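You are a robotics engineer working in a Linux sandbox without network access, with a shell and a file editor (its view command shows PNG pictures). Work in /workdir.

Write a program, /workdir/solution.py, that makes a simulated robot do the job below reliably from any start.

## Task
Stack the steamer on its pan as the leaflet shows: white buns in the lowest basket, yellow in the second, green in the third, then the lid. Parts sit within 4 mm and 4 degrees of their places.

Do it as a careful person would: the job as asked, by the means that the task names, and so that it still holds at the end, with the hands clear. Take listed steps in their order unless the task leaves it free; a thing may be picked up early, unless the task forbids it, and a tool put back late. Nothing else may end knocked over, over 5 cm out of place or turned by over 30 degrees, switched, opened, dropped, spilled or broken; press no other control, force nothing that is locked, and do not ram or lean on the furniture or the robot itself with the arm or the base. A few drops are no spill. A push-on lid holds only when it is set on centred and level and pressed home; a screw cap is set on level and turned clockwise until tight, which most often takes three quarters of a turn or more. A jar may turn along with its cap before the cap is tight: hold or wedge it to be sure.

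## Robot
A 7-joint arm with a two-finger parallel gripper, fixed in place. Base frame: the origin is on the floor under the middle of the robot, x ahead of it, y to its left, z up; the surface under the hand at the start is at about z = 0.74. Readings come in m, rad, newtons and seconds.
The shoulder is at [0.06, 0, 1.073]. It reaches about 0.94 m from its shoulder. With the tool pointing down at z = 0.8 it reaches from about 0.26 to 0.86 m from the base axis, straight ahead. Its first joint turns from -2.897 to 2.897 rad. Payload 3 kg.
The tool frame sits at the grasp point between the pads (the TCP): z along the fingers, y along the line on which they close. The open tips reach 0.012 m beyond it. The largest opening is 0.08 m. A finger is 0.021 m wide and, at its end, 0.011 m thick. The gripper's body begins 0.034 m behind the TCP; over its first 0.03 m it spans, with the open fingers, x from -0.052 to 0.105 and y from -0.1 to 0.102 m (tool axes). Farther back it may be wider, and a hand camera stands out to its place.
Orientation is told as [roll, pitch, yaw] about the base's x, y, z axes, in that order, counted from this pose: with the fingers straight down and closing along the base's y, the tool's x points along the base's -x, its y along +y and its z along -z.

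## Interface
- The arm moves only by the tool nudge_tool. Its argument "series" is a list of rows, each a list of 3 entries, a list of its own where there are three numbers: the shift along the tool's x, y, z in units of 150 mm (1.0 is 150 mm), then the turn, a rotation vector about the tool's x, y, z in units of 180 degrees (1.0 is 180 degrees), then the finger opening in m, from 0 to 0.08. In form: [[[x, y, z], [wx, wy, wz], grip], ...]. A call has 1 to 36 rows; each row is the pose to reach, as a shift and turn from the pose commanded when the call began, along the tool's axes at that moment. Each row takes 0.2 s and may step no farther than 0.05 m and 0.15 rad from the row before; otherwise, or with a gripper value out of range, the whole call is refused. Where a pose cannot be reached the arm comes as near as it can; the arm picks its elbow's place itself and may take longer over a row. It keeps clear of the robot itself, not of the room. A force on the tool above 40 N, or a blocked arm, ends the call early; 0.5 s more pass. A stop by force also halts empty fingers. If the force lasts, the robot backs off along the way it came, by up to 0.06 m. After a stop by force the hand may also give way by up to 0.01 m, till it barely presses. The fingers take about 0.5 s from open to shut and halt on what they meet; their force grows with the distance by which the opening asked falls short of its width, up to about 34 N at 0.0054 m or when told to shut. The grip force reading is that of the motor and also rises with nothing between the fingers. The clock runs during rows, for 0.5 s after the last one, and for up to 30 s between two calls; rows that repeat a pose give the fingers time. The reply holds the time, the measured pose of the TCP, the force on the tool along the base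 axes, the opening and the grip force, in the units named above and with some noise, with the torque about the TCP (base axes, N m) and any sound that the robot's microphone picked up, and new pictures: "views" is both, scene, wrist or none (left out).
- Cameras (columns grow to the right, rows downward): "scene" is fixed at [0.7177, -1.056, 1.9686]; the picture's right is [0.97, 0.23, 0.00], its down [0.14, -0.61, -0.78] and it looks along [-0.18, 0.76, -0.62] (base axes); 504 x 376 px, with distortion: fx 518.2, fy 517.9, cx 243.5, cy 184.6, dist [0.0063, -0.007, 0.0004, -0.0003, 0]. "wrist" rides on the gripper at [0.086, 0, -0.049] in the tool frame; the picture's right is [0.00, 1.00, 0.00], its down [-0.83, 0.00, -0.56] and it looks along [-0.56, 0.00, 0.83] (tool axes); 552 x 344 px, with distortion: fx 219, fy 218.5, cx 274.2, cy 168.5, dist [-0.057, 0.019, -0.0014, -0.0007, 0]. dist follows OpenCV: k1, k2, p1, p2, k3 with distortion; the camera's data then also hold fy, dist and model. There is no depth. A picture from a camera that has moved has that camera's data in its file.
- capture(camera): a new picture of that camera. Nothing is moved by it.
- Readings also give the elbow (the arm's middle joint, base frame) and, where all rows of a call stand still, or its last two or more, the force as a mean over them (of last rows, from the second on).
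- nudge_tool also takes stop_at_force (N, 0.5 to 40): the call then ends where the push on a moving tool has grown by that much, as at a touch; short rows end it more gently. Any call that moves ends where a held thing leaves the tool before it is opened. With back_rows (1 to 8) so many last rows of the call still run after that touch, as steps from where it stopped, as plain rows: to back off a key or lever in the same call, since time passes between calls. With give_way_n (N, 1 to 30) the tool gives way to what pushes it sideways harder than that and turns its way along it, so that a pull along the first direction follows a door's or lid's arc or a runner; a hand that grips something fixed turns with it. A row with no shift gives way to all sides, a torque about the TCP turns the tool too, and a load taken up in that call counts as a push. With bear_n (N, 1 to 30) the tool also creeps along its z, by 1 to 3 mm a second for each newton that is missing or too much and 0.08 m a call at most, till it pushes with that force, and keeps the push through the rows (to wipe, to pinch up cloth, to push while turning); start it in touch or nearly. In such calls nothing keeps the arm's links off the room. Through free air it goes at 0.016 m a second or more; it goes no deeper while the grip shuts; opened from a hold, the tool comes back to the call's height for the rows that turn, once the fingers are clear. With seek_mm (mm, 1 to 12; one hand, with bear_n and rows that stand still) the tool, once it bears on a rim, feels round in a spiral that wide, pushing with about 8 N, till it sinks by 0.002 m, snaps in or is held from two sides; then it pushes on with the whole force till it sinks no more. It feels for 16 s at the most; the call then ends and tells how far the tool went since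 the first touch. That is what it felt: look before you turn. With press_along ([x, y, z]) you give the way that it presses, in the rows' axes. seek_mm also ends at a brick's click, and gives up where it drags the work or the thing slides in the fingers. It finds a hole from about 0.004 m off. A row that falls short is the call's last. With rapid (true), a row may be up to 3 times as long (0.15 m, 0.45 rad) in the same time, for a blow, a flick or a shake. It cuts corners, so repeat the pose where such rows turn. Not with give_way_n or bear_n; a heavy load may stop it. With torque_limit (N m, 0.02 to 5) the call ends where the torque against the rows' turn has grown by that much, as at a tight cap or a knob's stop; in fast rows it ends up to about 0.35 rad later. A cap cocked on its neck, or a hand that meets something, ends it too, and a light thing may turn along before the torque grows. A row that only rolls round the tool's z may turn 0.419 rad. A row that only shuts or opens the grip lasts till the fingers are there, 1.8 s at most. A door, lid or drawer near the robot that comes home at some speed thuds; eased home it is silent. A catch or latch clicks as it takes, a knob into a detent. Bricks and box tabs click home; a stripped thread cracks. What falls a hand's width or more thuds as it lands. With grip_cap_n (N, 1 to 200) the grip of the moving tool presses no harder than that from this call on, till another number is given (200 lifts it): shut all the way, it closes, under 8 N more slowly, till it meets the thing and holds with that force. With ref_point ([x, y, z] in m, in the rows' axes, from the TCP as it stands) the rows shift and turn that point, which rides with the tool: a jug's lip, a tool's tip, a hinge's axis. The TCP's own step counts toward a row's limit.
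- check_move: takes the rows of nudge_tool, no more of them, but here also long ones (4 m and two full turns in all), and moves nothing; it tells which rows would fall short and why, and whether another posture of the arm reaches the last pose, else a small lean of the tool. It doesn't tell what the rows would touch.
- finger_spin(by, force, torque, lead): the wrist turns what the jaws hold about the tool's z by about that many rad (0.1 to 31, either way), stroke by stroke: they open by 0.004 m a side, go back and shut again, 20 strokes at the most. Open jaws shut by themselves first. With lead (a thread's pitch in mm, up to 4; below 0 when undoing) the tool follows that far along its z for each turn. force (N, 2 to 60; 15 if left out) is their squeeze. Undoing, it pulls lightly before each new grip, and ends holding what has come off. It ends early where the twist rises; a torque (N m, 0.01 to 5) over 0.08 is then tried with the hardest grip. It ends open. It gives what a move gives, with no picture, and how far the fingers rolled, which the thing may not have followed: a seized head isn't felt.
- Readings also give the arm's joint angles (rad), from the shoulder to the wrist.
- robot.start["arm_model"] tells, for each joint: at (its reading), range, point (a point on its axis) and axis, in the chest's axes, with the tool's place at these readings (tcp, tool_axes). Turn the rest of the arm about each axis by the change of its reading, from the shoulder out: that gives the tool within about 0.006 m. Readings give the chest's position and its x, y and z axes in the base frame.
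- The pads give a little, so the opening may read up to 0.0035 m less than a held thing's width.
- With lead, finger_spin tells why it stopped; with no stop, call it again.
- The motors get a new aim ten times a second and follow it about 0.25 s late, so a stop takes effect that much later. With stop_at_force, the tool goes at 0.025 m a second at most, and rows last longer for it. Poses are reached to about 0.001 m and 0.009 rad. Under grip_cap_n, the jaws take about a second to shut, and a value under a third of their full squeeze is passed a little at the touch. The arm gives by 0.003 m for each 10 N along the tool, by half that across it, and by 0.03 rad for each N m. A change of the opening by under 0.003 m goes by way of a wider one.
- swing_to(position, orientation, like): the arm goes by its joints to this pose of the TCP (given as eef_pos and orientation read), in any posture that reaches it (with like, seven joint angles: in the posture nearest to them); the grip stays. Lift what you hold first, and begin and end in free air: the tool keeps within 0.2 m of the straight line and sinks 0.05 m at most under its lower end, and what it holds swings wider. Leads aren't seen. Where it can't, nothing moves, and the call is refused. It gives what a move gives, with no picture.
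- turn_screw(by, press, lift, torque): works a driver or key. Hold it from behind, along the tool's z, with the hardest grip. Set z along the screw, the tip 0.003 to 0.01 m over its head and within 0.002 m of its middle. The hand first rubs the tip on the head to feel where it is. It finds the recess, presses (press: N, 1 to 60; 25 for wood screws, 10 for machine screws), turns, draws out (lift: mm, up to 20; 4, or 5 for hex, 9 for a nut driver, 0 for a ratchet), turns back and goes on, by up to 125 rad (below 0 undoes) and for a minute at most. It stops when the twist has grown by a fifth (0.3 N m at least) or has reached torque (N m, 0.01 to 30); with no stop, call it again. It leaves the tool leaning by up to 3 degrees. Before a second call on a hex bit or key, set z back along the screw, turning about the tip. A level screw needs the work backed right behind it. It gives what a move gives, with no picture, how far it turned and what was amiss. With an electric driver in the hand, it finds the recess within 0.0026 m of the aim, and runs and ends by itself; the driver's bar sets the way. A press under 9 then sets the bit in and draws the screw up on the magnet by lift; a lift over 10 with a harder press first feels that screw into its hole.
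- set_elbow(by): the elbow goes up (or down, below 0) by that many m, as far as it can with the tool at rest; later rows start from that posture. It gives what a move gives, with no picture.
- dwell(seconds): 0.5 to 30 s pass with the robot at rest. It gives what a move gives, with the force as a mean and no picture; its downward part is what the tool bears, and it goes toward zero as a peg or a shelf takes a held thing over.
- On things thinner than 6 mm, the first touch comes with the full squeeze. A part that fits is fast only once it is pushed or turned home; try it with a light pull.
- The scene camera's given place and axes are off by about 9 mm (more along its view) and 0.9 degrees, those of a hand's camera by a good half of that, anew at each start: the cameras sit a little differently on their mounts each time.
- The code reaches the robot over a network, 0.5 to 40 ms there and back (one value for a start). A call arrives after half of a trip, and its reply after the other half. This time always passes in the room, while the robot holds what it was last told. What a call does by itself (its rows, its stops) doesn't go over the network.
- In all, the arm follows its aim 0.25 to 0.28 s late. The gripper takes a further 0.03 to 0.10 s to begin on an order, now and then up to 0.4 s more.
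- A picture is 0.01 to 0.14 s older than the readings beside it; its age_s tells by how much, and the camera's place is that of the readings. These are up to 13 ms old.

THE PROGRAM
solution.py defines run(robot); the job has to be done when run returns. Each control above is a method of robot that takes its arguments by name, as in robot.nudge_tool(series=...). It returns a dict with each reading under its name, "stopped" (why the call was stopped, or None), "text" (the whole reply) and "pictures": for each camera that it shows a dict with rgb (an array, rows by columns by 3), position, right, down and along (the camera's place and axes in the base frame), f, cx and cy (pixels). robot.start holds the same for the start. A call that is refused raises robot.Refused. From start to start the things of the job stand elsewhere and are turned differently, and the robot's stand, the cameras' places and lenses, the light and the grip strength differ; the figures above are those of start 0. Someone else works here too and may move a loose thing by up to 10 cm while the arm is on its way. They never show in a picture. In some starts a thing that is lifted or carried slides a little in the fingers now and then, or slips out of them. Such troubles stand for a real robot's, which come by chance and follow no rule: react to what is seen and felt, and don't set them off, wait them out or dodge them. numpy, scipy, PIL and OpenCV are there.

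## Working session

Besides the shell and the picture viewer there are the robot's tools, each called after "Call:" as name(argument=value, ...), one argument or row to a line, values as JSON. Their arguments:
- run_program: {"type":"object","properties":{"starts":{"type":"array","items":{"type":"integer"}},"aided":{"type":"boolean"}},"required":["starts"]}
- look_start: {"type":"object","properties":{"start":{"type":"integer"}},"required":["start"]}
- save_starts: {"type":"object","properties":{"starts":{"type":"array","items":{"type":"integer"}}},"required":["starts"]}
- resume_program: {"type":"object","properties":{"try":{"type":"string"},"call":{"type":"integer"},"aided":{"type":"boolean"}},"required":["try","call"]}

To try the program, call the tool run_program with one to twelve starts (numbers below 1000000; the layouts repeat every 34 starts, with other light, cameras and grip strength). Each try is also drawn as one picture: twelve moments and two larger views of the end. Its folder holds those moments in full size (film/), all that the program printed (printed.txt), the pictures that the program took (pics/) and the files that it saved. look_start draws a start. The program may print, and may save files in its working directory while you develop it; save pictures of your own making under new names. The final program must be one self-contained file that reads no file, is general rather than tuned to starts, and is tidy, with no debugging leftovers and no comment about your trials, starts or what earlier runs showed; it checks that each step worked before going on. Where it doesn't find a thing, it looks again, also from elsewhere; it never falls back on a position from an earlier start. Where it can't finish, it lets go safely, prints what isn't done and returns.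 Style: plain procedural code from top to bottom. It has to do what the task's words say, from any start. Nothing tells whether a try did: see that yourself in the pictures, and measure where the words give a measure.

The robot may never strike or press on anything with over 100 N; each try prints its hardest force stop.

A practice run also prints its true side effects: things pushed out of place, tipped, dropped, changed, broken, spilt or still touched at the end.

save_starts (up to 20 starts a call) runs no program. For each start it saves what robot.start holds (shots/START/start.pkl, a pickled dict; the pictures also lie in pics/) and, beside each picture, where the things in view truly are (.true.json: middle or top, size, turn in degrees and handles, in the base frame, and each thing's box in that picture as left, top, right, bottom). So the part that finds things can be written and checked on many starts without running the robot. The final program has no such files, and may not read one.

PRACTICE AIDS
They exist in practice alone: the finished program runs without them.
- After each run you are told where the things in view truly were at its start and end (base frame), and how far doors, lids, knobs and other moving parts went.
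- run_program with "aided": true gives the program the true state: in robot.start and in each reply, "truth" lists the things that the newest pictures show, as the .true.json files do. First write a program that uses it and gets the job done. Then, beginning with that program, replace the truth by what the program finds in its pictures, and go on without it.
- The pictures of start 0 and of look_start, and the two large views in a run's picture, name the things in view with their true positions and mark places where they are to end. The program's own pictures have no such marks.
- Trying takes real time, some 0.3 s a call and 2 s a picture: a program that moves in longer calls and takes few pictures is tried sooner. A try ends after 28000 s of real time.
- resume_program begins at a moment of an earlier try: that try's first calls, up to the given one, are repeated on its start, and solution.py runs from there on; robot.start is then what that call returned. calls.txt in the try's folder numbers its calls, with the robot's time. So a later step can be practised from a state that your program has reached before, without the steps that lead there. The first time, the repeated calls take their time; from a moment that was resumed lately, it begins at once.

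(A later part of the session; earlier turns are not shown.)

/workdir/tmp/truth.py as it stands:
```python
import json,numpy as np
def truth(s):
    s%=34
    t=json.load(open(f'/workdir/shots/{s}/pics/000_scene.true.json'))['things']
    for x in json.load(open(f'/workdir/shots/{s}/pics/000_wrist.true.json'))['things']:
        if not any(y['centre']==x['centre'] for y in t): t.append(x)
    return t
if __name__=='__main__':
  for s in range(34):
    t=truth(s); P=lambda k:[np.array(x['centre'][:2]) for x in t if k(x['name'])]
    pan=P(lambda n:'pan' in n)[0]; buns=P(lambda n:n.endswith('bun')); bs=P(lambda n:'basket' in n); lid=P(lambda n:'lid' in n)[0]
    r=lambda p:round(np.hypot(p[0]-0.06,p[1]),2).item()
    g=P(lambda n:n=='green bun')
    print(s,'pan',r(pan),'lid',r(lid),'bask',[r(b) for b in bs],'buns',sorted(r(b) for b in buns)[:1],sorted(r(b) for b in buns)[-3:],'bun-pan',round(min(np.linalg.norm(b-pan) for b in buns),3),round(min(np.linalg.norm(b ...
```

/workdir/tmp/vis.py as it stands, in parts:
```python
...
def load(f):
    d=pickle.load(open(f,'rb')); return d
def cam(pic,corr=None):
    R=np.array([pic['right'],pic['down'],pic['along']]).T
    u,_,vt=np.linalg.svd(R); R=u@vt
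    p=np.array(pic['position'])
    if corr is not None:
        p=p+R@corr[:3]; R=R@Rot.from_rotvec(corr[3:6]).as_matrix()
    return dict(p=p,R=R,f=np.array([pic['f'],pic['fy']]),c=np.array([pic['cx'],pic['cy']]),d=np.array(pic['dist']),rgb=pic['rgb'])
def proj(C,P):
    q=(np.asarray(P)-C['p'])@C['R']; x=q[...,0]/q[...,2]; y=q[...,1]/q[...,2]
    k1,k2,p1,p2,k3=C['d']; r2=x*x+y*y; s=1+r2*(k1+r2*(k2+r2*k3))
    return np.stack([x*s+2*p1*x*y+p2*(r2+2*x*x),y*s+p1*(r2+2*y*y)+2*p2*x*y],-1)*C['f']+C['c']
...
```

```bash
cd /workdir; cat > tmp/arm.py <<'E'
import sys; sys.path.insert(0,'tmp')
from vis import *
from truth import truth
out=[]
for s in (2,4,1,6,12,28):
    d=pickle.load(open(f'shots/{s}/start.pkl','rb')); C=cam(d['pictures']['scene']); m=d['arm_model']
    ch=np.array(d['chest position']); W=np.array(m['point'][4])+ch; a=np.array(m['axis'][4]); n=np.array(m['axis'][5])
    p=np.array(d['eef_pos']); R=np.array(m['tool_axes']).T; u=W-(p-0.207*R[:,2]); u/=np.linalg.norm(u)
    sp=[(W+n*y+a*z,r) for y,z,r in [(0,0,.052),(.07,0,.058),(.085,-.07,.042),(.075,-.13,.045),(.04,-.19,.055),(0,-.24,.062),(0,-.3,.062)]]
    sp+=[(p+R@[0,0,z],r) for z,r in [(-.14,.048),(-.2,.052),(-.25,.052)]]
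    c=proj(C,p+[0,0,0.13]); k=7; x0,y0=int(c[0])-45,max(0,int(c[1])-55)
    im=cv2.resize(C['rgb'][y0:y0+100,x0-20:x0+70],None,fx=k,fy=k,interpolation=cv2.INTER_CUBIC)[:,:,::-1].copy()
    T=lambda P:tuple(((proj(C,P)-[x0-20,y0]+0.5)*k).astype(int).tolist())
    for P,r in sp: cv2.circle(im,T(P),int(k*r*C['f'][0]/np.linalg.norm(P-C['p'])),(0,255,0),1)
    for P in [[0,0,0],[.086,0,-.049],[-.052,0,-.034],[.105,0,-.034],[0,.1,-.034],[0,-.1,-.034]]: cv2.circle(im,T(p+R@P),3,(0,0,255),-1)
    out.append(im)
cv2.imwrite('tmp/a.png',np.vstack([np.hstack(out[:3]),np.hstack(out[3:])]))
E
python3 tmp/arm.py
```

```text
(no output)
```

View /workdir/tmp/a.png

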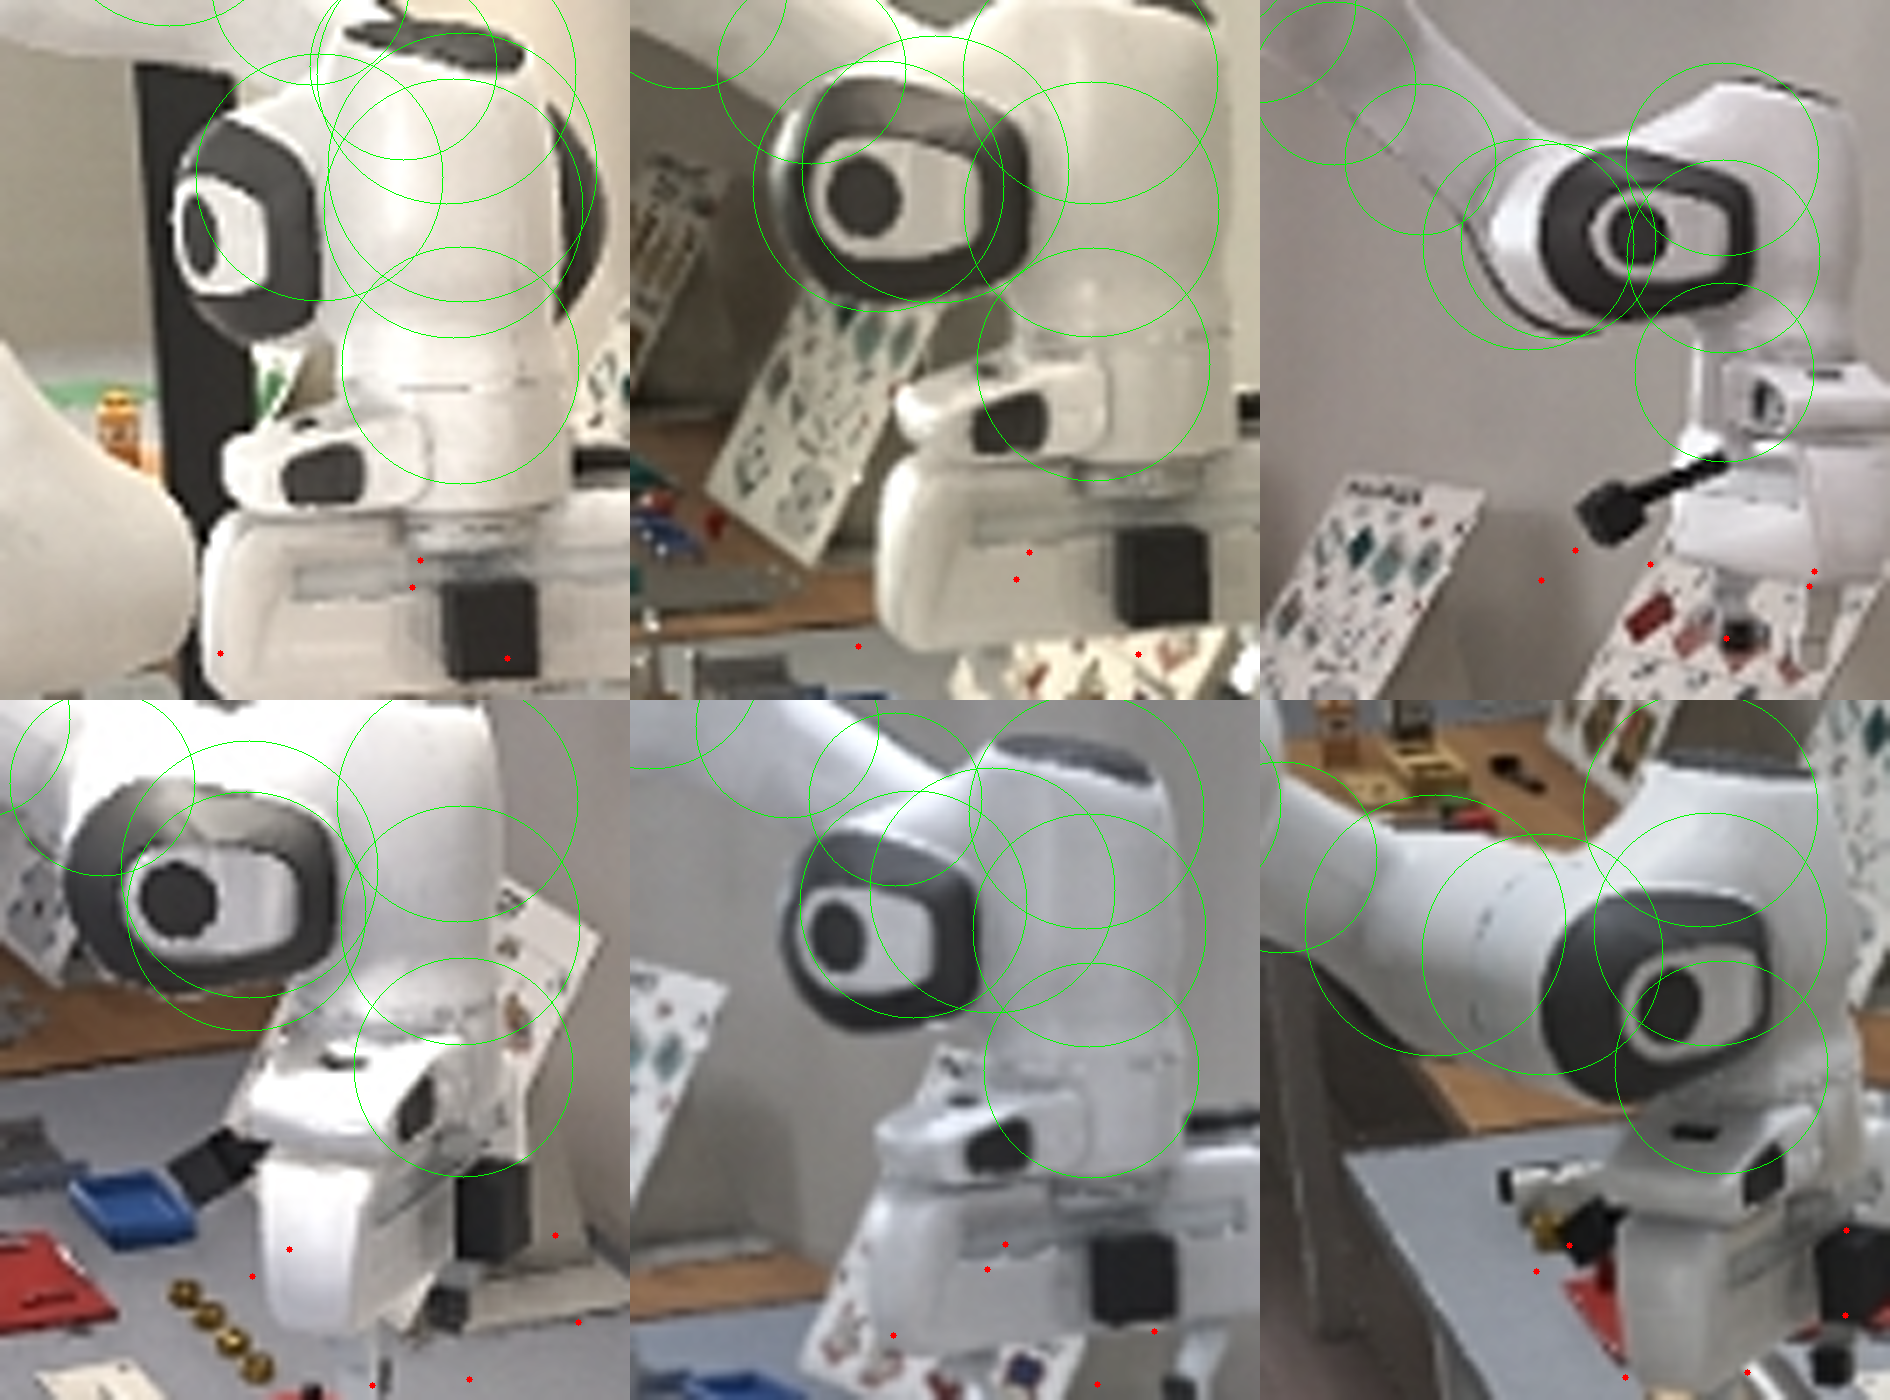

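```bash
cd /workdir
cat > tmp/col.py <<'E'
import sys,glob; sys.path.insert(0,'tmp')
from vis import *
from truth import truth
np.set_printoptions(precision=2,suppress=True,linewidth=200)
for s in [0, 2, 4, 5, 8, 10, 14, 15, 23, 25, 28, 31]:
    T=truth(s); acc={}
    for f in sorted(glob.glob(f'runs/007_start{s}/v*.pkl')):
        C=cam(load(f)['pic']); im=cv2.GaussianBlur(C['rgb'].astype(np.float32),(0,0),1.5)+4
        def add(k,P):
            if (np.array(P)-C['p'])@C['R'][:,2]<0.2: return
            u,v=proj(C,P)
            if 5<u<546 and 5<v<230:
                r,g,b=np.log(im[int(v),int(u)]); acc.setdefault(k,[]).append([(r+g+b)/3,r-g,g-b])
        for t in T:
            c=np.array(t['centre']); n=t['name']
            if n.endswith('bun'): add(n[:3],c)
            if 'lid' in n: add('lid',c+[0.04,0,0]); add('tab',c+[0.075,0.075,-0.023]); add('tab',c+[-0.075,-0.075,-0.023]); add('tab',c+[-0.075,0.075,-0.023])
            if 'basket' in n: add('rim',c+[0.076,0,0.024]);add('rim',c+[-0.076,0,0.024]); add('lin',c+[0,0.009,-0.016])
    print(s,' '.join(f"{k}{np.median(acc[k],0)}" for k in ['tab','whi','lin','yel','gre','lid','rim']))
E
python3 tmp/col.py
```

```text
0 tab[ 5.    0.   -0.02] whi[5.48 0.03 0.07] lin[5.48 0.04 0.08] yel[4.97 0.22 1.09] gre[ 4.91 -0.17  0.59] lid[5.21 0.18 0.41] rim[5.11 0.11 0.18]
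2 tab[ 4.91 -0.    0.06] whi[5.39 0.02 0.13] lin[5.34 0.04 0.17] yel[4.93 0.2  1.09] gre[ 4.85 -0.18  0.67] lid[5.04 0.17 0.49] rim[4.93 0.15 0.4 ]
4 tab[4.82 0.02 0.05] whi[5.34 0.03 0.11] lin[5.26 0.07 0.16] yel[4.98 0.18 1.04] gre[ 4.9  -0.17  0.64] lid[5.04 0.19 0.47] rim[4.95 0.17 0.38]
5 tab[ 4.37 -0.01 -0.04] whi[5.34 0.01 0.04] lin[5.34 0.04 0.08] yel[4.85 0.2  0.99] gre[ 4.75 -0.19  0.57] lid[5.05 0.16 0.39] rim[4.89 0.14 0.27]
8 tab[4.94 0.01 0.02] whi[5.46 0.03 0.09] lin[5.4  0.05 0.12] yel[5.01 0.22 1.05] gre[ 4.94 -0.17  0.6 ] lid[5.11 0.18 0.45] rim[4.92 0.18 0.37]
10 tab[4.8  0.04 0.02] whi[5.36 0.06 0.11] lin[5.34 0.07 0.13] yel[4.84 0.25 1.16] gre[ 4.84 -0.14  0.65] lid[5.09 0.2  0.45] rim[4.75 0.17 0.27]
14 tab[ 5.01  0.01 -0.05] whi[5.35 0.04 0.05] lin[5.39 0.06 0.07] yel[4.94 0.23 1.07] gre[ 4.9  -0.16  0.6 ] lid[5.16 0.18 0.38] rim[4.96 0.17 0.25]
15 tab[5.02 0.07 0.02] whi[5.43 0.08 0.1 ] lin[5.41 0.09 0.11] yel[4.94 0.27 1.11] gre[ 4.84 -0.1   0.66] lid[5.18 0.22 0.44] rim[4.98 0.23 0.35]
23 tab[ 5.04  0.01 -0.05] whi[5.51 0.01 0.03] lin[5.41 0.06 0.07] yel[5.07 0.19 0.98] gre[ 5.   -0.18  0.54] lid[5.25 0.18 0.37] rim[5.13 0.15 0.24]
25 tab[4.96 0.06 0.06] whi[5.4  0.06 0.12] lin[5.35 0.1  0.16] yel[4.95 0.25 1.08] gre[ 4.85 -0.1   0.67] lid[5.15 0.21 0.48] rim[4.98 0.17 0.31]
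28 tab[ 4.66 -0.01 -0.02] whi[5.43 0.01 0.04] lin[5.38 0.03 0.06] yel[4.96 0.19 1.03] gre[ 4.89 -0.18  0.57] lid[5.1  0.15 0.38] rim[5.   0.13 0.26]
31 tab[4.8  0.13 0.14] whi[5.49 0.03 0.15] lin[5.41 0.07 0.22] yel[4.97 0.26 1.18] gre[ 4.97 -0.07  0.72] lid[5.36 0.07 0.44] rim[5.13 0.23 0.41]
```

```bash
cd /workdir; cat > tmp/hull.py <<'E'
import sys; sys.path.insert(0,'tmp')
from vis import *
from scipy.optimize import least_squares
from scipy import ndimage as ndi
x=np.load('tmp/corr1.npy')
pics=[load(f'runs/006_start1/{k}.pkl')['pic'] for k in ['s1']]+[load(f'runs/005_start1/{n}{k}.pkl')['pic'] for n in ('pan','lid','bun') for k in (0,1)]
Cs=[cam(p,x[:6]) for p in pics]
zs=np.array([0,0.002,0.005,0.009,0.013,0.017,0.021,0.025,0.028,0.0305,0.032])
r0=np.array([0.016,0.020,0.023,0.0245,0.0243,0.0228,0.020,0.016,0.0115,0.006,0.003])
buns=[[0.451,-0.385,0.744],[0.431,-0.464,0.744],[0.668,-0.371,0.74],[0.691,-0.528,0.74],[0.34,-0.525,0.74]]
a=np.linspace(0,2*np.pi,72,endpoint=False); N=np.c_[np.cos(a),np.sin(a)]
def shape(r):
    z=np.linspace(0,0.032,33); rr=np.interp(z,zs,r)
    return np.stack([rr[:,None]*np.cos(a),rr[:,None]*np.sin(a),z[:,None]+0*a],-1).reshape(-1,3)
def sup(C,b,r): 
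    uv=proj(C,shape(r)+b); return uv[(uv@N.T).argmax(0)]
v=np.r_[r0,np.array(buns)[:,:2].ravel()]
B=lambda v,i:np.r_[v[11+2*i:13+2*i],buns[i][2]]
for it in range(3):
    obs=[]
    for C in Cs:
        Y=C['rgb'][...,1].astype(float)-C['rgb'][...,2]
        for i in range(5):
            if (B(v,i)-C['p'])@C['R'][:,2]<0.08: continue
            uv=sup(C,B(v,i),v[:11])
            if uv.min()<6 or uv[:,0].max()>545 or uv[:,1].max()>228: continue
            t=np.arange(-5,5,0.1); s=uv[:,None]+t[:,None]*N[:,None]
            pr=ndi.gaussian_filter1d(ndi.map_coordinates(Y,[s[...,1],s[...,0]],order=3),6,axis=1,order=1)
            obs.append((C,i,(uv*N).sum(1)+t[pr.argmin(1)]))
    f=lambda v:np.r_[np.concatenate([(sup(C,B(v,i),v[:11])*N).sum(1)-d for C,i,d in obs]),(v[:11]-r0)*500]
    s=least_squares(f,v,loss='soft_l1',f_scale=0.3,x_scale=0.001,max_nfev=15); v=s.x; print(len(obs),v.round(4),s.fun.std())
E
python3 tmp/hull.py
```

```text
9 [ 0.016   0.02    0.0223  0.0238  0.0239  0.023   0.0214  0.018   0.0138
  0.006   0.003   0.4509 -0.3842  0.432  -0.4639  0.6682 -0.3706  0.6934
 -0.5282  0.3422 -0.5242] 0.5248165260281844
9 [ 0.016   0.0201  0.0223  0.0237  0.0239  0.0231  0.0215  0.018   0.0138
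  0.006   0.003   0.4509 -0.3842  0.432  -0.4639  0.6682 -0.3706  0.6933
 -0.5282  0.3422 -0.5243] 0.5114744313326558
9 [ 0.016   0.0201  0.0223  0.0237  0.0239  0.0231  0.0215  0.018   0.0138
  0.006   0.003   0.4509 -0.3842  0.432  -0.4639  0.6682 -0.3706  0.6933
 -0.5282  0.3422 -0.5242] 0.51351309528875
```

```bash
mkdir -p /workdir/src; cd /workdir; cat > src/a_head.py <<'E'
"""Stack the steamer on its pan as the leaflet shows.

Pan, basket, three white buns, basket, three yellow buns, basket, three green buns, lid.
Everything is found with the hand camera. Lengths are in m, angles in rad.
"""
import itertools

import cv2
import numpy as np
from scipy import ndimage
from scipy.optimize import least_squares
from scipy.spatial.transform import Rotation

# The parts. Heights count from a part's underside.
RIM_R = 0.0815                                  # collar of the pan and of a basket
PAN_H, PAN_SEAT = 0.070, 0.062
HANDLE_R, HANDLE_H = 0.1065, 0.047
BASKET_H, BASKET_SEAT, LINER_H = 0.052, 0.044, 0.0104
WALL_R = 0.0748                                 # where the fingers pinch a basket
LID_R, LID_H, KNOB_R, KNOB_H = 0.075, 0.022, 0.0125, 0.046
BUN_R, BUN_H, BUN_WAIST = 0.0245, 0.032, 0.011
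BUN_RING = 0.0365                               # the buns' distance from a basket's middle
TRAY_HALF, TRAY_H, TRAY_FLOOR = 0.1125, 0.012, 0.004
LEAFLET_HALF, LEAFLET_H, LEAFLET_LEAN = 0.21, 0.265, np.radians(30)
COLOURS = ("white", "yellow", "green")
LINER_HOLES = np.array([[0.0, 0.0, LINER_H]] + [
    [r * np.cos(2 * np.pi * i / n), r * np.sin(2 * np.pi * i / n), LINER_H]
    for r, n in ((0.0182, 6), (0.0351, 12), (0.052, 18)) for i in range(n)])
PROFILES = {                                    # (radius, height) of the round parts
    "bun": [(0.016, 0), (0.0201, 0.002), (0.0223, 0.005), (0.0237, 0.009), (0.0239, 0.013),
            (0.0231, 0.017), (0.0215, 0.021), (0.018, 0.025), (0.0138, 0.028), (0.003, BUN_H)],
    "lid": [(LID_R, 0), (LID_R, LID_H)],
    "basket": [(0.075, 0), (RIM_R, 0.034), (RIM_R, BASKET_H)],
}

# The robot.
TOOL_DOWN = np.diag([-1.0, 1.0, -1.0])
UP = np.array([0.0, 0.0, 1.0])
OPEN = 0.08
CAMERA_AT = np.array([0.086, 0.0, -0.049])
CAMERA_ALONG = np.array([-0.5607, 0.0, 0.828])
UPPER_ARM, FOREARM, FOREARM_KINK = 0.3266, 0.3928, 0.2116
WRIST_BACK, WRIST_ASIDE = 0.207, 0.088
SPAN_MIN, SPAN_MAX = 0.24, 0.7145               # from the shoulder to the wrist
ROLL_MIN, ROLL_MAX = -1.85, 3.4                 # the hand's heading against the arm's

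arm = {}                                        # the robot and its latest readings
world = {}                                      # what has been found so far


class Trouble(Exception):
    """A step went wrong; the program looks again and tries anew."""


# ---------------------------------------------------------------- geometry

def turn(vector):
    return Rotation.from_rotvec(vector).as_matrix()


def turn_z(angle):
    return turn([0.0, 0.0, angle])


def heading(angle):
    """Level unit vector(s) at an angle from the base's x."""
    return np.stack([np.cos(angle), np.sin(angle), np.zeros_like(angle)], -1)


def wrap(angle, period=2 * np.pi):
    return (angle + period / 2) % period - period / 2


def unit(vectors):
    return vectors / np.linalg.norm(vectors, axis=-1, keepdims=True)


def apart(a, b):
    """Level distance."""
    return float(np.hypot(a[0] - b[0], a[1] - b[1]))


def yaw_of(axes):
    return float(np.arctan2(axes[1, 0], axes[0, 0]))


def tilt_of(axes):
    return float(np.arccos(np.clip(axes[2, 2], -1, 1)))


def circle(radius, height, count=72):
    return radius * heading(np.arange(count) * 2 * np.pi / count) + height * UP


def tool_axes(yaw, lean=0.0):
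    """The tool pointing down; a lean above 0 raises the camera's side."""
    return turn_z(yaw) @ TOOL_DOWN @ turn([0.0, lean, 0.0])

E
cat > src/b_see.py <<'E'

# ---------------------------------------------------------------- pictures

def make_view(picture, opening):
    """A hand camera picture as log brightness and colour ratios, with the fingers masked."""
    rgb = picture["rgb"].astype(np.float32)
    log = np.log(rgb + 6)
    left, _, right = np.linalg.svd(np.array([picture[k] for k in ("right", "down", "along")]).T)
    view = {
        "given": (np.array(picture["position"], float), left @ right),
        "lens": np.array([[picture["f"], 0, picture["cx"]], [0, picture["fy"], picture["cy"]], [0, 0, 1]]),
        "dist": np.array(picture["dist"], float),
        "light": np.log(rgb.mean(axis=2) + 6),
        "red": log[..., 0] - log[..., 1],
        "yellow": log[..., 1] - log[..., 2],
        "glare": (rgb.max(axis=2) > 250).astype(np.float32),
    }
    place, axes = view["given"]
    to_camera = np.array([[0, 1, 0], [-CAMERA_ALONG[2], 0, CAMERA_ALONG[0]], CAMERA_ALONG])
    tool = axes @ to_camera
    free = np.zeros(rgb.shape[:2], np.uint8)
    free[2:-2, 2:-2] = 1
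    for side in (-1, 1):
        corners = [(x, side * (opening / 2 + y), z) for x in (-0.014, 0.014)
                   for y, z in ((-0.003, 0.015), (0.014, 0.015), (-0.003, -0.05), (0.034, -0.05))]
        pixels = project(view, place + (np.array(corners) - CAMERA_AT) @ tool.T)
        cv2.fillConvexPoly(free, cv2.convexHull(np.round(pixels).astype(np.int32)), 0)
    view["free"] = free.astype(np.float32)
    return view


def camera(view, mount=None):
    """Place and axes of the camera, corrected by the measured error of its mount."""
    mount = world["mount"] if mount is None else mount
    place, axes = view["given"]
    return place + axes @ mount[:3], axes @ turn(mount[3:])


def project(view, points, mount=None):
    place, axes = camera(view, mount)
    local = (points - place) @ axes
    depth = np.maximum(local[..., 2], 1e-3)
    x, y = np.clip(local[..., 0] / depth, -4, 4), np.clip(local[..., 1] / depth, -4, 4)
    k1, k2, p1, p2, k3 = view["dist"]
    r2 = x * x + y * y
    scale = 1 + np.minimum(r2, 3) * (k1 + np.minimum(r2, 3) * (k2 + np.minimum(r2, 3) * k3))
    bent = np.stack([x * scale + 2 * p1 * x * y + p2 * (r2 + 2 * x * x),
                     y * scale + p1 * (r2 + 2 * y * y) + 2 * p2 * x * y], -1)
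    return bent * np.diag(view["lens"])[:2] + view["lens"][:2, 2]


def sample(image, pixels):
    flat = pixels.reshape(-1, 2)
    values = ndimage.map_coordinates(image, [flat[:, 1], flat[:, 0]], order=1)
    return values.reshape(pixels.shape[:-1])


def plane_grid(middle, half, step, axes=np.eye(3)):
    """Points of a square patch of a plane; rows run along its y, columns along its x."""
    ticks = np.arange(-round(half / step), round(half / step) + 1) * step
    return middle + ticks[None, :, None] * axes[:, 0] + ticks[:, None, None] * axes[:, 1]


def flatten(view, grid, *channels):
    """The picture's channels as they would lie on the grid's plane."""
    pixels = project(view, grid).astype(np.float32)
    return [cv2.remap(view[name], pixels, None, cv2.INTER_LINEAR, borderMode=cv2.BORDER_REPLICATE)
            for name in channels]


def blur(image, sigma):
    return cv2.GaussianBlur(image, (0, 0), sigma)


def ring_mean(image, inner, outer, step, weight=None):
    """Mean over a ring round each cell, optionally weighted by a function of the angle."""
    ticks = np.arange(-int(outer / step) - 1, int(outer / step) + 2) * step
    x, y = np.meshgrid(ticks, ticks)
    ring = ((np.hypot(x, y) >= inner) & (np.hypot(x, y) <= outer)).astype(np.float32)
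    kernel = ring / ring.sum() * (weight(np.arctan2(y, x)) if weight else 1)
    return cv2.filter2D(image, -1, kernel.astype(np.float32))


def peaks(score, least, size):
    cells = np.argwhere((score == ndimage.maximum_filter(score, size)) & (score > least))
    return sorted(map(tuple, cells), key=lambda cell: -score[cell])


def tan_share(red, yellow):
    """How much a colour is that of bamboo, from 0 to 1."""
    return np.clip((yellow - 0.16) / 0.14, 0, 1) * np.clip((1.05 - yellow) / 0.15, 0, 1) * (red > -0.03)


def bun_colour(view, pixels):
    """The kind of bun that has the colour seen at these pixels, if any."""
    plain = sample(view["glare"], pixels) < 0.1
    pixels = pixels[plain] if plain.mean() > 0.15 else pixels
    red, yellow = (np.median(sample(view[name], pixels)) for name in ("red", "yellow"))
    if yellow < 0.3:
        return "white" if abs(red) < 0.17 else None
    if red < 0.02:
        return "green" if yellow > 0.38 else None
    return "yellow" if yellow > 0.75 and red < 0.45 else None


# ---------------------------------------------------------------- finding things from above

def spot_things(view):
    """Rough places of the pan, baskets, lid and buns in one picture: (kind, place, score)."""
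    step = 0.0025
    eye = camera(view)[0]
    half = min(0.6, 1.25 * (eye[2] - world["table"]))
    found = []

    def layer(height):
        grid = plane_grid(np.array([eye[0], eye[1], world["table"] + height]), half, step)
        return (grid, *flatten(view, grid, "light", "red", "yellow", "free"))

    def note(kind, point, score):
        if apart(point, eye) < half and apart(point, (0, 0)) > 0.25:
            found.append((kind, np.array([point[0], point[1], world["table"]]), float(score)))

    grid, light, red, yellow, free = layer(BASKET_H)
    tan = tan_share(red, yellow) * free
    score = ring_mean(tan, 0.071, 0.080, step) - 0.7 * ring_mean(tan + 0.5 - 0.5 * free, 0.085, 0.092, step)
    hollow = 1 - ring_mean(tan, 0, 0.066, step)
    for cell in peaks(score * (hollow > 0.25), 0.45, 31):
        note("basket", grid[cell], score[cell])

    grid, light, red, yellow, free = layer(LID_H)
    tan = tan_share(red, yellow) * free
    filled = ring_mean(tan, 0, 0.072, step)
    score = filled - ring_mean(tan + 0.5 - 0.5 * free, 0.079, 0.088, step)
    for cell in peaks(score * (filled > 0.85), 0.45, 31):
        note("lid", grid[cell], score[cell])

    grid, light, red, yellow, free = layer(PAN_H)
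    gy, gx = np.gradient(blur(light, 0.7))
    power = gx * gx + gy * gy + 0.03 ** 2
    grey = free * (blur(yellow, 1) < 0.25)
    score = (ring_mean(grey * (gx * gx - gy * gy) / power, 0.072, 0.083, step, lambda a: np.cos(2 * a))
             + ring_mean(grey * 2 * gx * gy / power, 0.072, 0.083, step, lambda a: np.sin(2 * a)))
    for cell in peaks(score * (ring_mean(grey, 0.06, 0.08, step) > 0.8), 0.3, 31):
        note("pan", grid[cell], score[cell])

    grid, light, red, yellow, free = layer(BUN_H / 2)
    whole = ring_mean(free, 0, BUN_R, step) > 0.95
    for channel, scale, kinds in ((yellow, 0.5, COLOURS[1:]), (light, 0.4, COLOURS[:1])):
        soft = blur(channel, 1)
        around = np.sort([np.roll(soft, (round(-y / step), round(-x / step)), (0, 1))
                          for x, y, _ in circle(0.034, 0, 12)], axis=0)
        inside = ring_mean(channel, 0, 0.019, step)
        rise = np.minimum(inside - around[-3], 2 * (inside - around[-2]) + 0.1) / scale
        for cell in peaks(np.where(whole & (rise > 0.3), ring_mean(channel, 0, BUN_R, step), -9), -8, 13):
            colour = bun_colour(view, project(view, grid[cell] + circle(0.011, 0, 16)))
            if colour in kinds:
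                note(colour, grid[cell], min(rise[cell], 1))
    return found


def mosaic(views, height, step):
    """Brightness on a level plane round the pan, blended from all views; NaN where unseen."""
    grid = plane_grid(world["pan"]["p"] + height * UP, 0.7, step)
    total, weights = 0, 0
    for view in views:
        view["inside"] = cv2.distanceTransform(view["free"].astype(np.uint8), cv2.DIST_L2, 3)
        light, inside = flatten(view, grid, "light", "inside")
        steepness = -unit(grid - camera(view)[0])[..., 2]
        weight = np.minimum(inside, 40) * steepness ** 8
        total, weights = total + weight * (light - np.median(view["light"])), weights + weight
    return grid, np.where(weights > 0.05, total / np.maximum(weights, 1e-6), np.nan).astype(np.float32)


def match_outline(views, edges, yaws, step):
    """Best (score, place, yaw) of a shape given by edges: (height, brighter point, darker point)."""
    margin = int(0.3 / step)
    layers = {height: mosaic(views, height, step) for height in {edge[0] for edge in edges}}
    grid = layers[edges[0][0]][0]
    padded = {height: np.pad(light, margin, constant_values=np.nan) for height, (_, light) in layers.items()}

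    def shifted(height, point, yaw):
        column, row = margin + np.round(turn_z(yaw)[:2, :2] @ point / step).astype(int)
        return padded[height][row:row + len(grid), column:column + len(grid)]

    best = (-1, None, None)
    for yaw in yaws:
        score = np.zeros(grid.shape[:2], np.float32)
        for height, bright, dark in edges:
            contrast = shifted(height, bright, yaw) - shifted(height, dark, yaw)
            score += cv2.patchNaNs(np.clip(contrast, -0.3, 0.3), 0.05)
        score = blur(score, 0.8) / (0.3 * len(edges))
        cell = np.unravel_index(score.argmax(), score.shape)
        if score[cell] > best[0]:
            best = (float(score[cell]), np.array([*grid[cell][:2], world["table"]]), float(yaw))
    return best


def find_tray(views):
    """The tray, by its dark square rim."""
    edges = [(TRAY_H, turn_z(side)[:2, :2] @ [TRAY_HALF + 0.005, along], turn_z(side)[:2, :2] @ [TRAY_HALF - 0.003, along])
             for side in np.arange(4) * np.pi / 2 for along in np.linspace(-0.095, 0.095, 7)]
    score, place, yaw = match_outline(views, edges, np.radians(np.arange(0, 90, 2)), 0.0025)
    return {"p": place, "R": turn_z(yaw), "score": score} if score > 0.6 else None


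def find_leaflet(views):
    """The middle of the leaflet's lower edge; the leaflet leans back along its x."""
    edges = [(0, np.array([0.008, along]), np.array([-0.008, along])) for along in np.linspace(-0.195, 0.195, 10)]
    for height, side in itertools.product((0, 0.025, 0.05, 0.075, 0.1), (-1, 1)):
        back = max(height * np.tan(LEAFLET_LEAN), 0.01)
        edges.append((height, np.array([back, side * (LEAFLET_HALF - 0.006)]),
                      np.array([back, side * (LEAFLET_HALF + 0.012)])))
    score, place, yaw = match_outline(views, edges, np.radians(np.arange(0, 360, 2.5)), 0.005)
    return {"p": place, "R": turn_z(yaw), "score": score} if score > 0.6 else None

E
cat > tmp/t_spot.py <<'E'
import sys,glob,pickle,time; sys.path.insert(0,'tmp')
from truth import truth
exec(open('src/a_head.py').read()+open('src/b_see.py').read())
world.update(mount=np.zeros(6),table=0.74)
for s in [0, 2, 4, 5, 8, 10, 14, 15, 23, 25, 28, 31]:
    T=truth(s); t0=time.time()
    V=[make_view(pickle.load(open(f,'rb'))['pic'],0.08) for f in sorted(glob.glob(f'runs/007_start{s}/v*.pkl'))]
    F=[spot_things(v) for v in V]; t1=time.time()
    hit={i:[] for i in range(len(T))}; fp=[]
    for k,f in enumerate(F):
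        for kind,p,sc in f:
            m=[i for i,t in enumerate(T) if kind in t['name'] and apart(p,t['centre'])<0.025]
            if m: hit[m[0]].append((sc,apart(p,T[m[0]]['centre'])))
            else: fp.append((k,kind,p[:2].round(2).tolist(),round(sc,2)))
    print(s,len(V),' '.join(f"{T[i]['name'].replace('steamer ','').replace('woven ','')[:3]}:{len(h)}/{max(h)[0]:.2f}/{max(h)[1]*1000:.0f}" if h else T[i]['name']+' MISS' for i,h in hit.items() if T[i]['name'] not in('leaflet','bun tray')),'FP',fp)
    world['pan']={'p':np.array([*T[0]['centre'][:2],0.74])}
    for o in (find_tray(V),find_leaflet(V)): print('     ',o and (o['p'].round(3),round(np.degrees(yaw_of(o['R'])),1),round(o['score'],2)),end='')
    print([(t['centre'][:2],t['yaw']) for t in T if t['name'] in('leaflet','bun tray')],round(t1-t0,1),round(time.time()-t1,1))
E
python3 tmp/t_spot.py
```

```text
0 5 pan:3/0.76/13 bas:3/0.83/14 whi:3/0.98/14 whi:4/1.00/15 whi:3/1.00/8 bas:1/0.45/9 yel:4/1.00/16 yel:4/1.00/18 yel:4/1.00/14 bas:3/0.84/2 gre:3/1.00/13 gre:3/1.00/16 gre:4/1.00/20 lid:3/1.00/2 FP [(0, 'basket', [0.06, 0.77], 0.53), (0, 'pan', [0.1, 0.73], 0.43), (0, 'pan', [0.64, 0.62], 0.36), (0, 'pan', [0.27, 0.6], 0.34), (0, 'pan', [0.15, 0.42], 0.34), (0, 'white', [0.47, 0.66], 0.3), (0, 'white', [0.25, 0.44], 0.37), (1, 'white', [0.45, 0.67], 0.33), (1, 'white', [1.02, 0.03], 0.32), (2, 'pan', [0.5, 0.16], 0.3), (2, 'white', [0.41, -0.12], 0.73), (2, 'white', [0.52, -0.22], 0.57), (2, 'white', [0.33, -0.02], 0.6), (3, 'pan', [0.12, 0.44], 0.31), (3, 'pan', [0.41, 0.31], 0.3), (4, 'pan', [0.06, 0.45], 0.36), (4, 'pan', [0.17, 0.6], 0.31), (4, 'white', [-0.16, 0.92], 0.33), (4, 'white', [-0.08, 0.36], 0.83), (4, 'white', [-0.18, 0.45], 0.61), (4, 'white', [-0.28, 0.55], 0.56), (4, 'white', [0.02,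 0.28], 0.74)]
      (array([0.509, 0.273, 0.74 ]), np.float64(46.0), 0.84)      (array([0.649, 0.051, 0.74 ]), np.float64(-45.0), 0.71)[([0.506, 0.272], -45.0), ([0.627, 0.602], -45.0)] 5.2 2.3
2 5 pan:3/0.81/5 bas:2/0.98/4 whi:4/1.00/2 whi:4/1.00/7 whi:2/1.00/12 bas:1/0.94/5 yel:4/1.00/5 yellow bun MISS yel:3/1.00/4 bas:2/0.98/2 gre:3/1.00/3 gre:4/1.00/5 gre:3/1.00/5 lid:3/0.99/5 FP [(0, 'white', [0.53, 0.76], 0.3), (0, 'white', [0.49, 0.75], 0.4), (0, 'white', [0.41, 0.75], 0.31), (0, 'white', [0.43, 0.17], 0.32), (0, 'white', [0.32, 0.2], 0.3), (1, 'white', [0.6, -0.04], 0.63), (1, 'white', [0.46, -0.03], 0.45), (1, 'white', [0.64, 0.19], 0.34), (1, 'white', [0.67, 0.12], 0.31), (1, 'white', [0.58, 0.1], 0.4), (2, 'white', [0.66, 0.18], 0.48), (2, 'white', [0.49, -0.23], 0.55), (2, 'white', [0.35, -0.23], 0.43), (2, 'white', [0.59, 0.18], 0.75), (2, 'white', [0.58, -0.02], 0.47), (2, 'white', [0.5, -0.04], 0.39), (3, 'pan', [0.13, 0.37], 0.32), (4, 'white', [-0.46, 0.4], 0.31), (4, 'white', [0.4, 0.38], 0.4), (4, 'white', [0.39, 0.42], 0.3)]
      (array([0.514, 0.496, 0.74 ]), np.float64(0.0), 0.94)      (array([0.352, 0.734, 0.74 ]), np.float64(92.5), 0.95)[] 5.2 2.4
4 5 pan:3/0.79/6 bas:3/0.97/2 whi:4/1.00/9 whi:3/1.00/12 whi:3/1.00/12 bas:2/0.98/1 yel:4/1.00/6 yel:2/1.00/7 yel:3/1.00/7 bas:3/0.98/1 gre:4/1.00/7 gre:2/1.00/2 gre:3/1.00/5 lid:4/0.97/3 FP [(0, 'basket', [-0.14, 0.53], 0.49), (0, 'pan', [-0.09, 0.51], 0.33), (0, 'pan', [0.44, 0.44], 0.31), (0, 'white', [0.07, 0.6], 0.35), (1, 'white', [0.58, 0.23], 0.35), (1, 'white', [0.44, 0.15], 0.44), (2, 'white', [0.59, -0.06], 0.45), (2, 'white', [0.59, 0.11], 0.35), (2, 'white', [0.46, -0.06], 0.47), (2, 'white', [0.57, 0.08], 0.34), (2, 'white', [0.65, 0.19], 0.58), (2, 'white', [0.65, 0.09], 0.32), (3, 'pan',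 [0.43, 0.51], 0.35), (3, 'white', [-0.4, 0.5], 0.37), (3, 'white', [0.36, 0.45], 0.32), (4, 'white', [-0.54, 0.75], 0.38), (4, 'white', [-0.41, 0.5], 0.31), (4, 'white', [0.06, 0.61], 0.35), (4, 'white', [0.28, 0.37], 0.31), (4, 'white', [-0.17, 0.96], 0.33), (4, 'white', [0.33, 0.47], 0.43), (4, 'white', [-0.15, 0.2], 0.52)]
      (array([0.512, 0.481, 0.74 ]), np.float64(0.0), 0.87)      (array([0.33 , 0.733, 0.74 ]), np.float64(90.0), 0.96)[([0.51, 0.48], 0.0)] 4.9 2.2
5 5 pan:2/0.81/5 bas:2/0.81/6 whi:4/1.00/8 whi:2/1.00/6 whi:3/1.00/10 bas:2/0.84/3 yel:4/1.00/9 yel:3/1.00/9 yel:3/1.00/6 bas:3/0.86/4 gre:4/1.00/5 gre:3/1.00/6 gre:3/1.00/5 lid:3/1.00/8 FP [(0, 'pan', [0.32, 0.26], 0.36), (0, 'pan', [0.46, 0.4], 0.33), (0, 'pan', [0.98, 0.21], 0.32), (0, 'white', [0.28, 0.3], 0.4), (0, 'white', [0.36, 0.21], 0.31), (0, 'white', [0.69, 0.2], 0.44), (1, 'white', [0.43, -0.16], 0.86), (1, 'white', [0.53, -0.28], 0.41), (1, 'white', [0.34, -0.06], 0.55), (2, 'white', [0.28, -0.31], 0.79), (2, 'white', [0.38, -0.41], 0.47), (2, 'white', [0.56, -0.23], 0.42), (2, 'white', [0.51, -0.32], 0.34), (2, 'white', [0.45, -0.28], 0.36), (3, 'pan', [0.3, 0.55], 0.39), (3, 'pan', [0.45, 0.42], 0.36), (3, 'pan', [0.27, 0.3], 0.33), (3, 'white', [0.29, 0.31], 0.38), (3, 'white', [0.05, 0.75], 0.35), (3, 'white', [0.69, 0.2], 0.36), (4, 'pan', [0.4, 0.23], 0.42), (4, 'pan', [0.27, 0.35], 0.34), (4, 'white', [0.27, 0.6], 0.32), (4, 'white', [0.28, 0.32], 0.39), (4, 'white', [0.04, 0.75], 0.33), (4, 'white', [0.42, 0.19], 0.3), (4, 'white', [-0.11, 0.67], 0.33)]
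      (array([0.685, 0.094, 0.74 ]), np.float64(46.0), 0.96)      (array([0.735, 0.381, 0.74 ]), np.float64(45.0), 0.91)[([0.682, 0.095], -45.0)] 5.0 2.1
8 3 pan:3/0.78/4 bas:2/0.97/2 whi:3/1.00/2 whi:3/1.00/8 whi:1/1.00/11 bas:2/0.97/3 yel:3/1.00/5 yellow bun MISS yel:3/1.00/7 bas:3/0.96/2 gre:2/1.00/3 gre:2/1.00/5 gre:2/1.00/4 lid:3/1.00/4 FP [(0, 'pan', [0.36, 0.51], 0.34), (0, 'white', [0.33, 0.42], 0.3), (0, 'white', [-0.16, 0.2], 0.36), (1, 'pan', [-0.13, 0.49], 0.42), (1, 'pan', [0.08, 0.4], 0.31), (1, 'white', [0.04, 0.39], 0.32), (1, 'white', [0.16, 0.98], 0.44)]
      (array([0.468, 0.503, 0.74 ]), np.float64(0.0), 0.88)      (array([0.305, 0.725, 0.74 ]), np.float64(90.0), 0.74)[] 2.8 1.8
10 5 pan:3/0.84/4 bas:3/0.96/6 whi:3/1.00/9 whi:3/1.00/13 whi:4/1.00/19 steamer basket MISS yel:3/1.00/10 yel:4/1.00/9 yel:3/1.00/9 bas:3/0.86/7 gre:3/1.00/7 gre:3/1.00/10 gre:3/1.00/9 lid:4/0.99/7 FP [(0, 'pan', [0.07, 0.54], 0.39), (0, 'pan', [0.46, 0.34], 0.35), (0, 'pan', [0.23, 0.67], 0.33), (0, 'white', [0.1, 0.51], 0.4), (0, 'white', [0.12, 0.52], 0.34), (1, 'pan', [0.44, 0.27], 0.31), (1, 'white', [0.49, 0.66], 0.36), (2, 'white', [0.5, -0.22], 0.83), (2, 'white', [0.4, -0.12], 0.39), (2, 'white', [0.3, -0.01], 0.31), (2, 'white', [0.95, 0.06], 0.58), (3, 'pan', [0.05, 0.55], 0.34), (4, 'white', [-0.08, 0.38], 0.74), (4, 'white', [0.16, 0.4], 0.32), (4, 'white', [-0.18, 0.46], 0.42), (4, 'white', [0.02, 0.29], 1.0)]
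      (array([0.43, 0.35, 0.74]), np.float64(46.0), 0.95)      (array([0.448, 0.67 , 0.74 ]), np.float64(47.5), 0.9)[([0.435, 0.343], -45.0), ([0.516, 0.726], -44.0)] 5.0 1.9
14 5 pan:3/0.74/12 whi:4/0.98/8 whi:3/1.00/8 white bun MISS bas:2/0.73/16 yel:4/1.00/18 yel:3/1.00/18 yel:2/1.00/20 bas:2/0.75/16 gre:4/1.00/13 gre:4/1.00/14 gre:2/1.00/11 lid:3/1.00/10 FP [(0, 'pan', [0.06, 0.58], 0.31), (0, 'white', [0.19, 0.4], 0.38), (0, 'white', [0.15, 0.24], 0.32), (1, 'pan', [0.4, 0.5], 0.3), (1, 'white', [0.44, 0.09], 0.91), (1, 'white', [0.59, 0.09], 0.71), (1, 'white', [0.55, 0.23], 0.3), (1, 'white', [0.53, 0.2], 0.34), (2, 'white', [0.41, -0.14], 0.92), (2, 'white', [0.54, -0.13], 0.58), (2, 'white', [0.56, 0.22], 0.35), (2, 'white', [0.51, 0.04], 0.32), (3, 'basket', [-0.02, 0.43], 0.67), (3, 'pan', [-0.17, 0.54], 0.33), (3, 'pan', [0.22, 0.89], 0.31), (3, 'white', [0.08, 0.77], 0.6), (4, 'basket', [-0.03, 0.43], 0.56), (4, 'pan', [-0.2, 0.54], 0.31), (4, 'pan', [-0.04, 0.45], 0.31), (4, 'white', [0.25, 0.56], 0.32), (4, 'white', [-0.1, 0.99], 0.3), (4, 'white', [0.28, 0.47], 0.34), (4, 'white', [-0.15, 0.2], 0.31)]
      (array([0.408, 0.542, 0.74 ]), np.float64(0.0), 0.91)      (array([0.21, 0.77, 0.74]), np.float64(92.5), 0.74)[([0.415, 0.55], 0.0)] 4.7 2.3
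15 4 pan:2/0.79/5 bas:2/0.94/5 whi:3/0.85/11 whi:3/0.92/13 whi:3/1.00/5 bas:2/0.95/4 yel:3/1.00/11 yel:3/1.00/10 yel:3/1.00/10 bas:3/0.98/7 gre:3/1.00/13 gre:3/1.00/11 gre:3/1.00/9 lid:4/1.00/4 FP [(0, 'pan', [0.54, 0.02], 0.32), (0, 'white', [0.32, -0.11], 0.45), (1, 'pan', [0.34, -0.23], 0.33), (1, 'white', [0.75, -0.39], 0.32), (1, 'white', [0.75, -0.35], 0.42), (1, 'white', [0.16, -0.39], 0.57), (1, 'white', [0.35, -0.2], 0.36), (1, 'white', [0.16, -0.54], 0.43), (1, 'white', [0.18, -0.26], 0.32), (2, 'pan', [0.99, -0.11], 0.37), (2, 'pan', [0.47, 0.23], 0.36), (2, 'white', [1.07, -0.0], 0.31), (2, 'white', [1.04, -0.08], 0.57), (3, 'white', [0.56, 0.08], 0.32), (3, 'white', [0.5, 0.5], 0.32)]
      (array([ 0.495, -0.418,  0.74 ]), np.float64(0.0), 0.97)      (array([ 0.735, -0.218,  0.74 ]), np.float64(0.0), 0.91)[([0.5, -0.415], -90.0)] 4.5 2.1
23 3 pan:3/0.73/10 bas:2/0.74/10 whi:2/1.00/8 whi:3/1.00/12 white bun MISS bas:2/0.77/8 yel:2/1.00/8 yel:2/1.00/10 yel:3/1.00/12 bas:2/0.51/7 gre:3/1.00/10 gre:3/1.00/10 gre:2/1.00/8 lid:3/1.00/7 FP [(0, 'pan', [-0.01, 0.39], 0.38), (0, 'pan', [-0.0, 0.43], 0.37), (0, 'pan', [-0.16, 0.54], 0.32), (0, 'pan', [-0.68, 0.47], 0.31), (0, 'white', [0.21, 0.43], 0.35), (0, 'white', [0.03, 0.69], 0.39), (0, 'white', [-0.51, 0.47], 0.31), (0, 'white', [0.34, 0.49], 0.32), (0, 'white', [-0.15, 0.21], 0.55), (1, 'pan', [-0.12, 0.54], 0.36), (1, 'pan', [0.04, 0.39], 0.31), (1, 'white', [0.18, 1.0], 0.36), (1, 'white', [0.04, 0.69], 0.37), (1, 'white', [0.33, 0.49], 0.34), (2, 'basket', [0.07, 0.67], 0.53), (2, 'white', [0.05, 0.69], 0.37)]
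      (array([0.47 , 0.558, 0.74 ]), np.float64(0.0), 0.91)      (array([0.37 , 0.775, 0.74 ]), np.float64(90.0), 0.66)[] 3.4 1.9
25 4 pan:2/0.77/16 bas:2/0.91/15 whi:4/1.00/16 whi:3/0.95/10 whi:4/1.00/17 bas:2/0.96/12 yel:3/1.00/17 yel:3/1.00/20 yel:3/1.00/18 bas:3/0.97/6 gre:3/1.00/17 gre:2/1.00/14 green bun MISS lid:3/1.00/10 FP [(0, 'white', [0.38, -0.09], 0.31), (0, 'white', [0.35, -0.11], 0.3), (0, 'white', [0.66, -0.36], 0.3), (1, 'pan', [0.45, -0.4], 0.31), (1, 'yellow', [0.68, -0.32], 1.0), (1, 'green', [0.69, -0.39], 1.0), (1, 'green', [0.62, -0.56], 1.0), (1, 'white', [0.15, -0.39], 1.0), (1, 'white', [0.14, -0.55], 0.47), (1, 'white', [0.65, -0.36], 0.49), (1, 'white', [0.16, -0.27], 0.49), (1, 'white', [0.23, -0.5], 0.33), (2, 'white', [0.41, -0.68], 0.3), (2, 'white', [1.06, -0.06], 0.32), (3, 'pan', [0.45, -0.14], 0.42), (3, 'pan', [0.47, 0.71], 0.32)]
      (array([ 0.542, -0.416,  0.74 ]), np.float64(0.0), 0.89)      (array([ 0.284, -0.414,  0.74 ]), np.float64(0.0), 0.64)[([0.55, -0.415], -90.0)] 4.8 2.0
28 4 pan:3/0.72/3 bas:3/0.79/12 whi:3/1.00/2 whi:3/1.00/3 whi:3/1.00/8 steamer basket MISS yel:3/1.00/9 yel:3/1.00/9 yel:3/1.00/9 bas:3/0.82/16 gre:3/1.00/8 gre:3/1.00/8 gre:3/1.00/17 lid:1/0.64/20 FP [(0, 'pan', [0.19, 0.52], 0.34), (1, 'pan', [0.22, 0.51], 0.36), (1, 'pan', [0.32, 0.64], 0.32), (2, 'pan', [0.36, 0.38], 0.37), (2, 'pan', [0.73, 0.52], 0.3), (2, 'white', [1.09, 0.01], 1.0), (2, 'white', [0.34, 0.43], 0.34), (3, 'lid', [0.47, 0.58], 0.71), (3, 'pan', [0.12, 0.51], 0.36), (3, 'white', [-0.07, 0.98], 0.55), (3, 'white', [0.01, 0.78], 0.34), (3, 'white', [-0.1, 0.48], 0.68), (3, 'white', [-0.01, 0.39], 0.69), (3, 'white', [0.08, 0.3], 0.59), (3, 'white', [-0.2, 0.58], 0.31), (3, 'white', [0.5, 0.48], 0.32), (3, 'white', [0.46, 0.42], 0.34)]
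      (array([0.57 , 0.342, 0.74 ]), np.float64(44.0), 0.94)      (array([0.61 , 0.632, 0.74 ]), np.float64(47.5), 0.83)[] 4.8 2.1
31 5 pan:3/0.79/13 bas:2/0.97/9 whi:4/1.00/23 whi:3/1.00/25 whi:2/1.00/23 bas:2/0.98/12 yel:2/1.00/16 yellow bun MISS yel:1/1.00/15 bas:2/0.92/14 gre:3/1.00/21 gre:4/1.00/16 gre:3/1.00/23 lid:3/0.95/17 FP [(0, 'basket', [0.55, 0.32], 0.47), (0, 'white', [0.44, -0.16], 0.52), (0, 'white', [0.37, -0.07], 0.45), (0, 'white', [0.78, -0.11], 0.36), (1, 'white', [0.31, -0.31], 0.86), (1, 'white', [0.41, -0.41], 0.36), (1, 'white', [0.57, -0.31], 0.42), (1, 'white', [0.51, -0.32], 0.53), (2, 'white', [0.1, -0.37], 0.97), (2, 'white', [0.62, -0.38], 0.38), (2, 'white', [0.19, -0.46], 0.55), (2, 'white', [0.44, -0.34], 0.36), (2, 'white', [0.53, -0.38], 0.37), (3, 'white', [0.31, 0.45], 0.3), (4, 'pan', [0.72, 0.05], 0.31), (4, 'white', [0.93, 0.17], 0.35), (4, 'white', [0.08, 0.71], 0.35), (4, 'white', [0.15, 0.63], 0.34), (4, 'white', [0.22, 0.89], 0.63), (4, 'white', [0.63, 0.0], 0.32)]
      (array([ 0.775, -0.022,  0.74 ]), np.float64(44.0), 0.85)      (array([0.797, 0.285, 0.74 ]), np.float64(42.5), 0.91)[] 5.9 2.3
```

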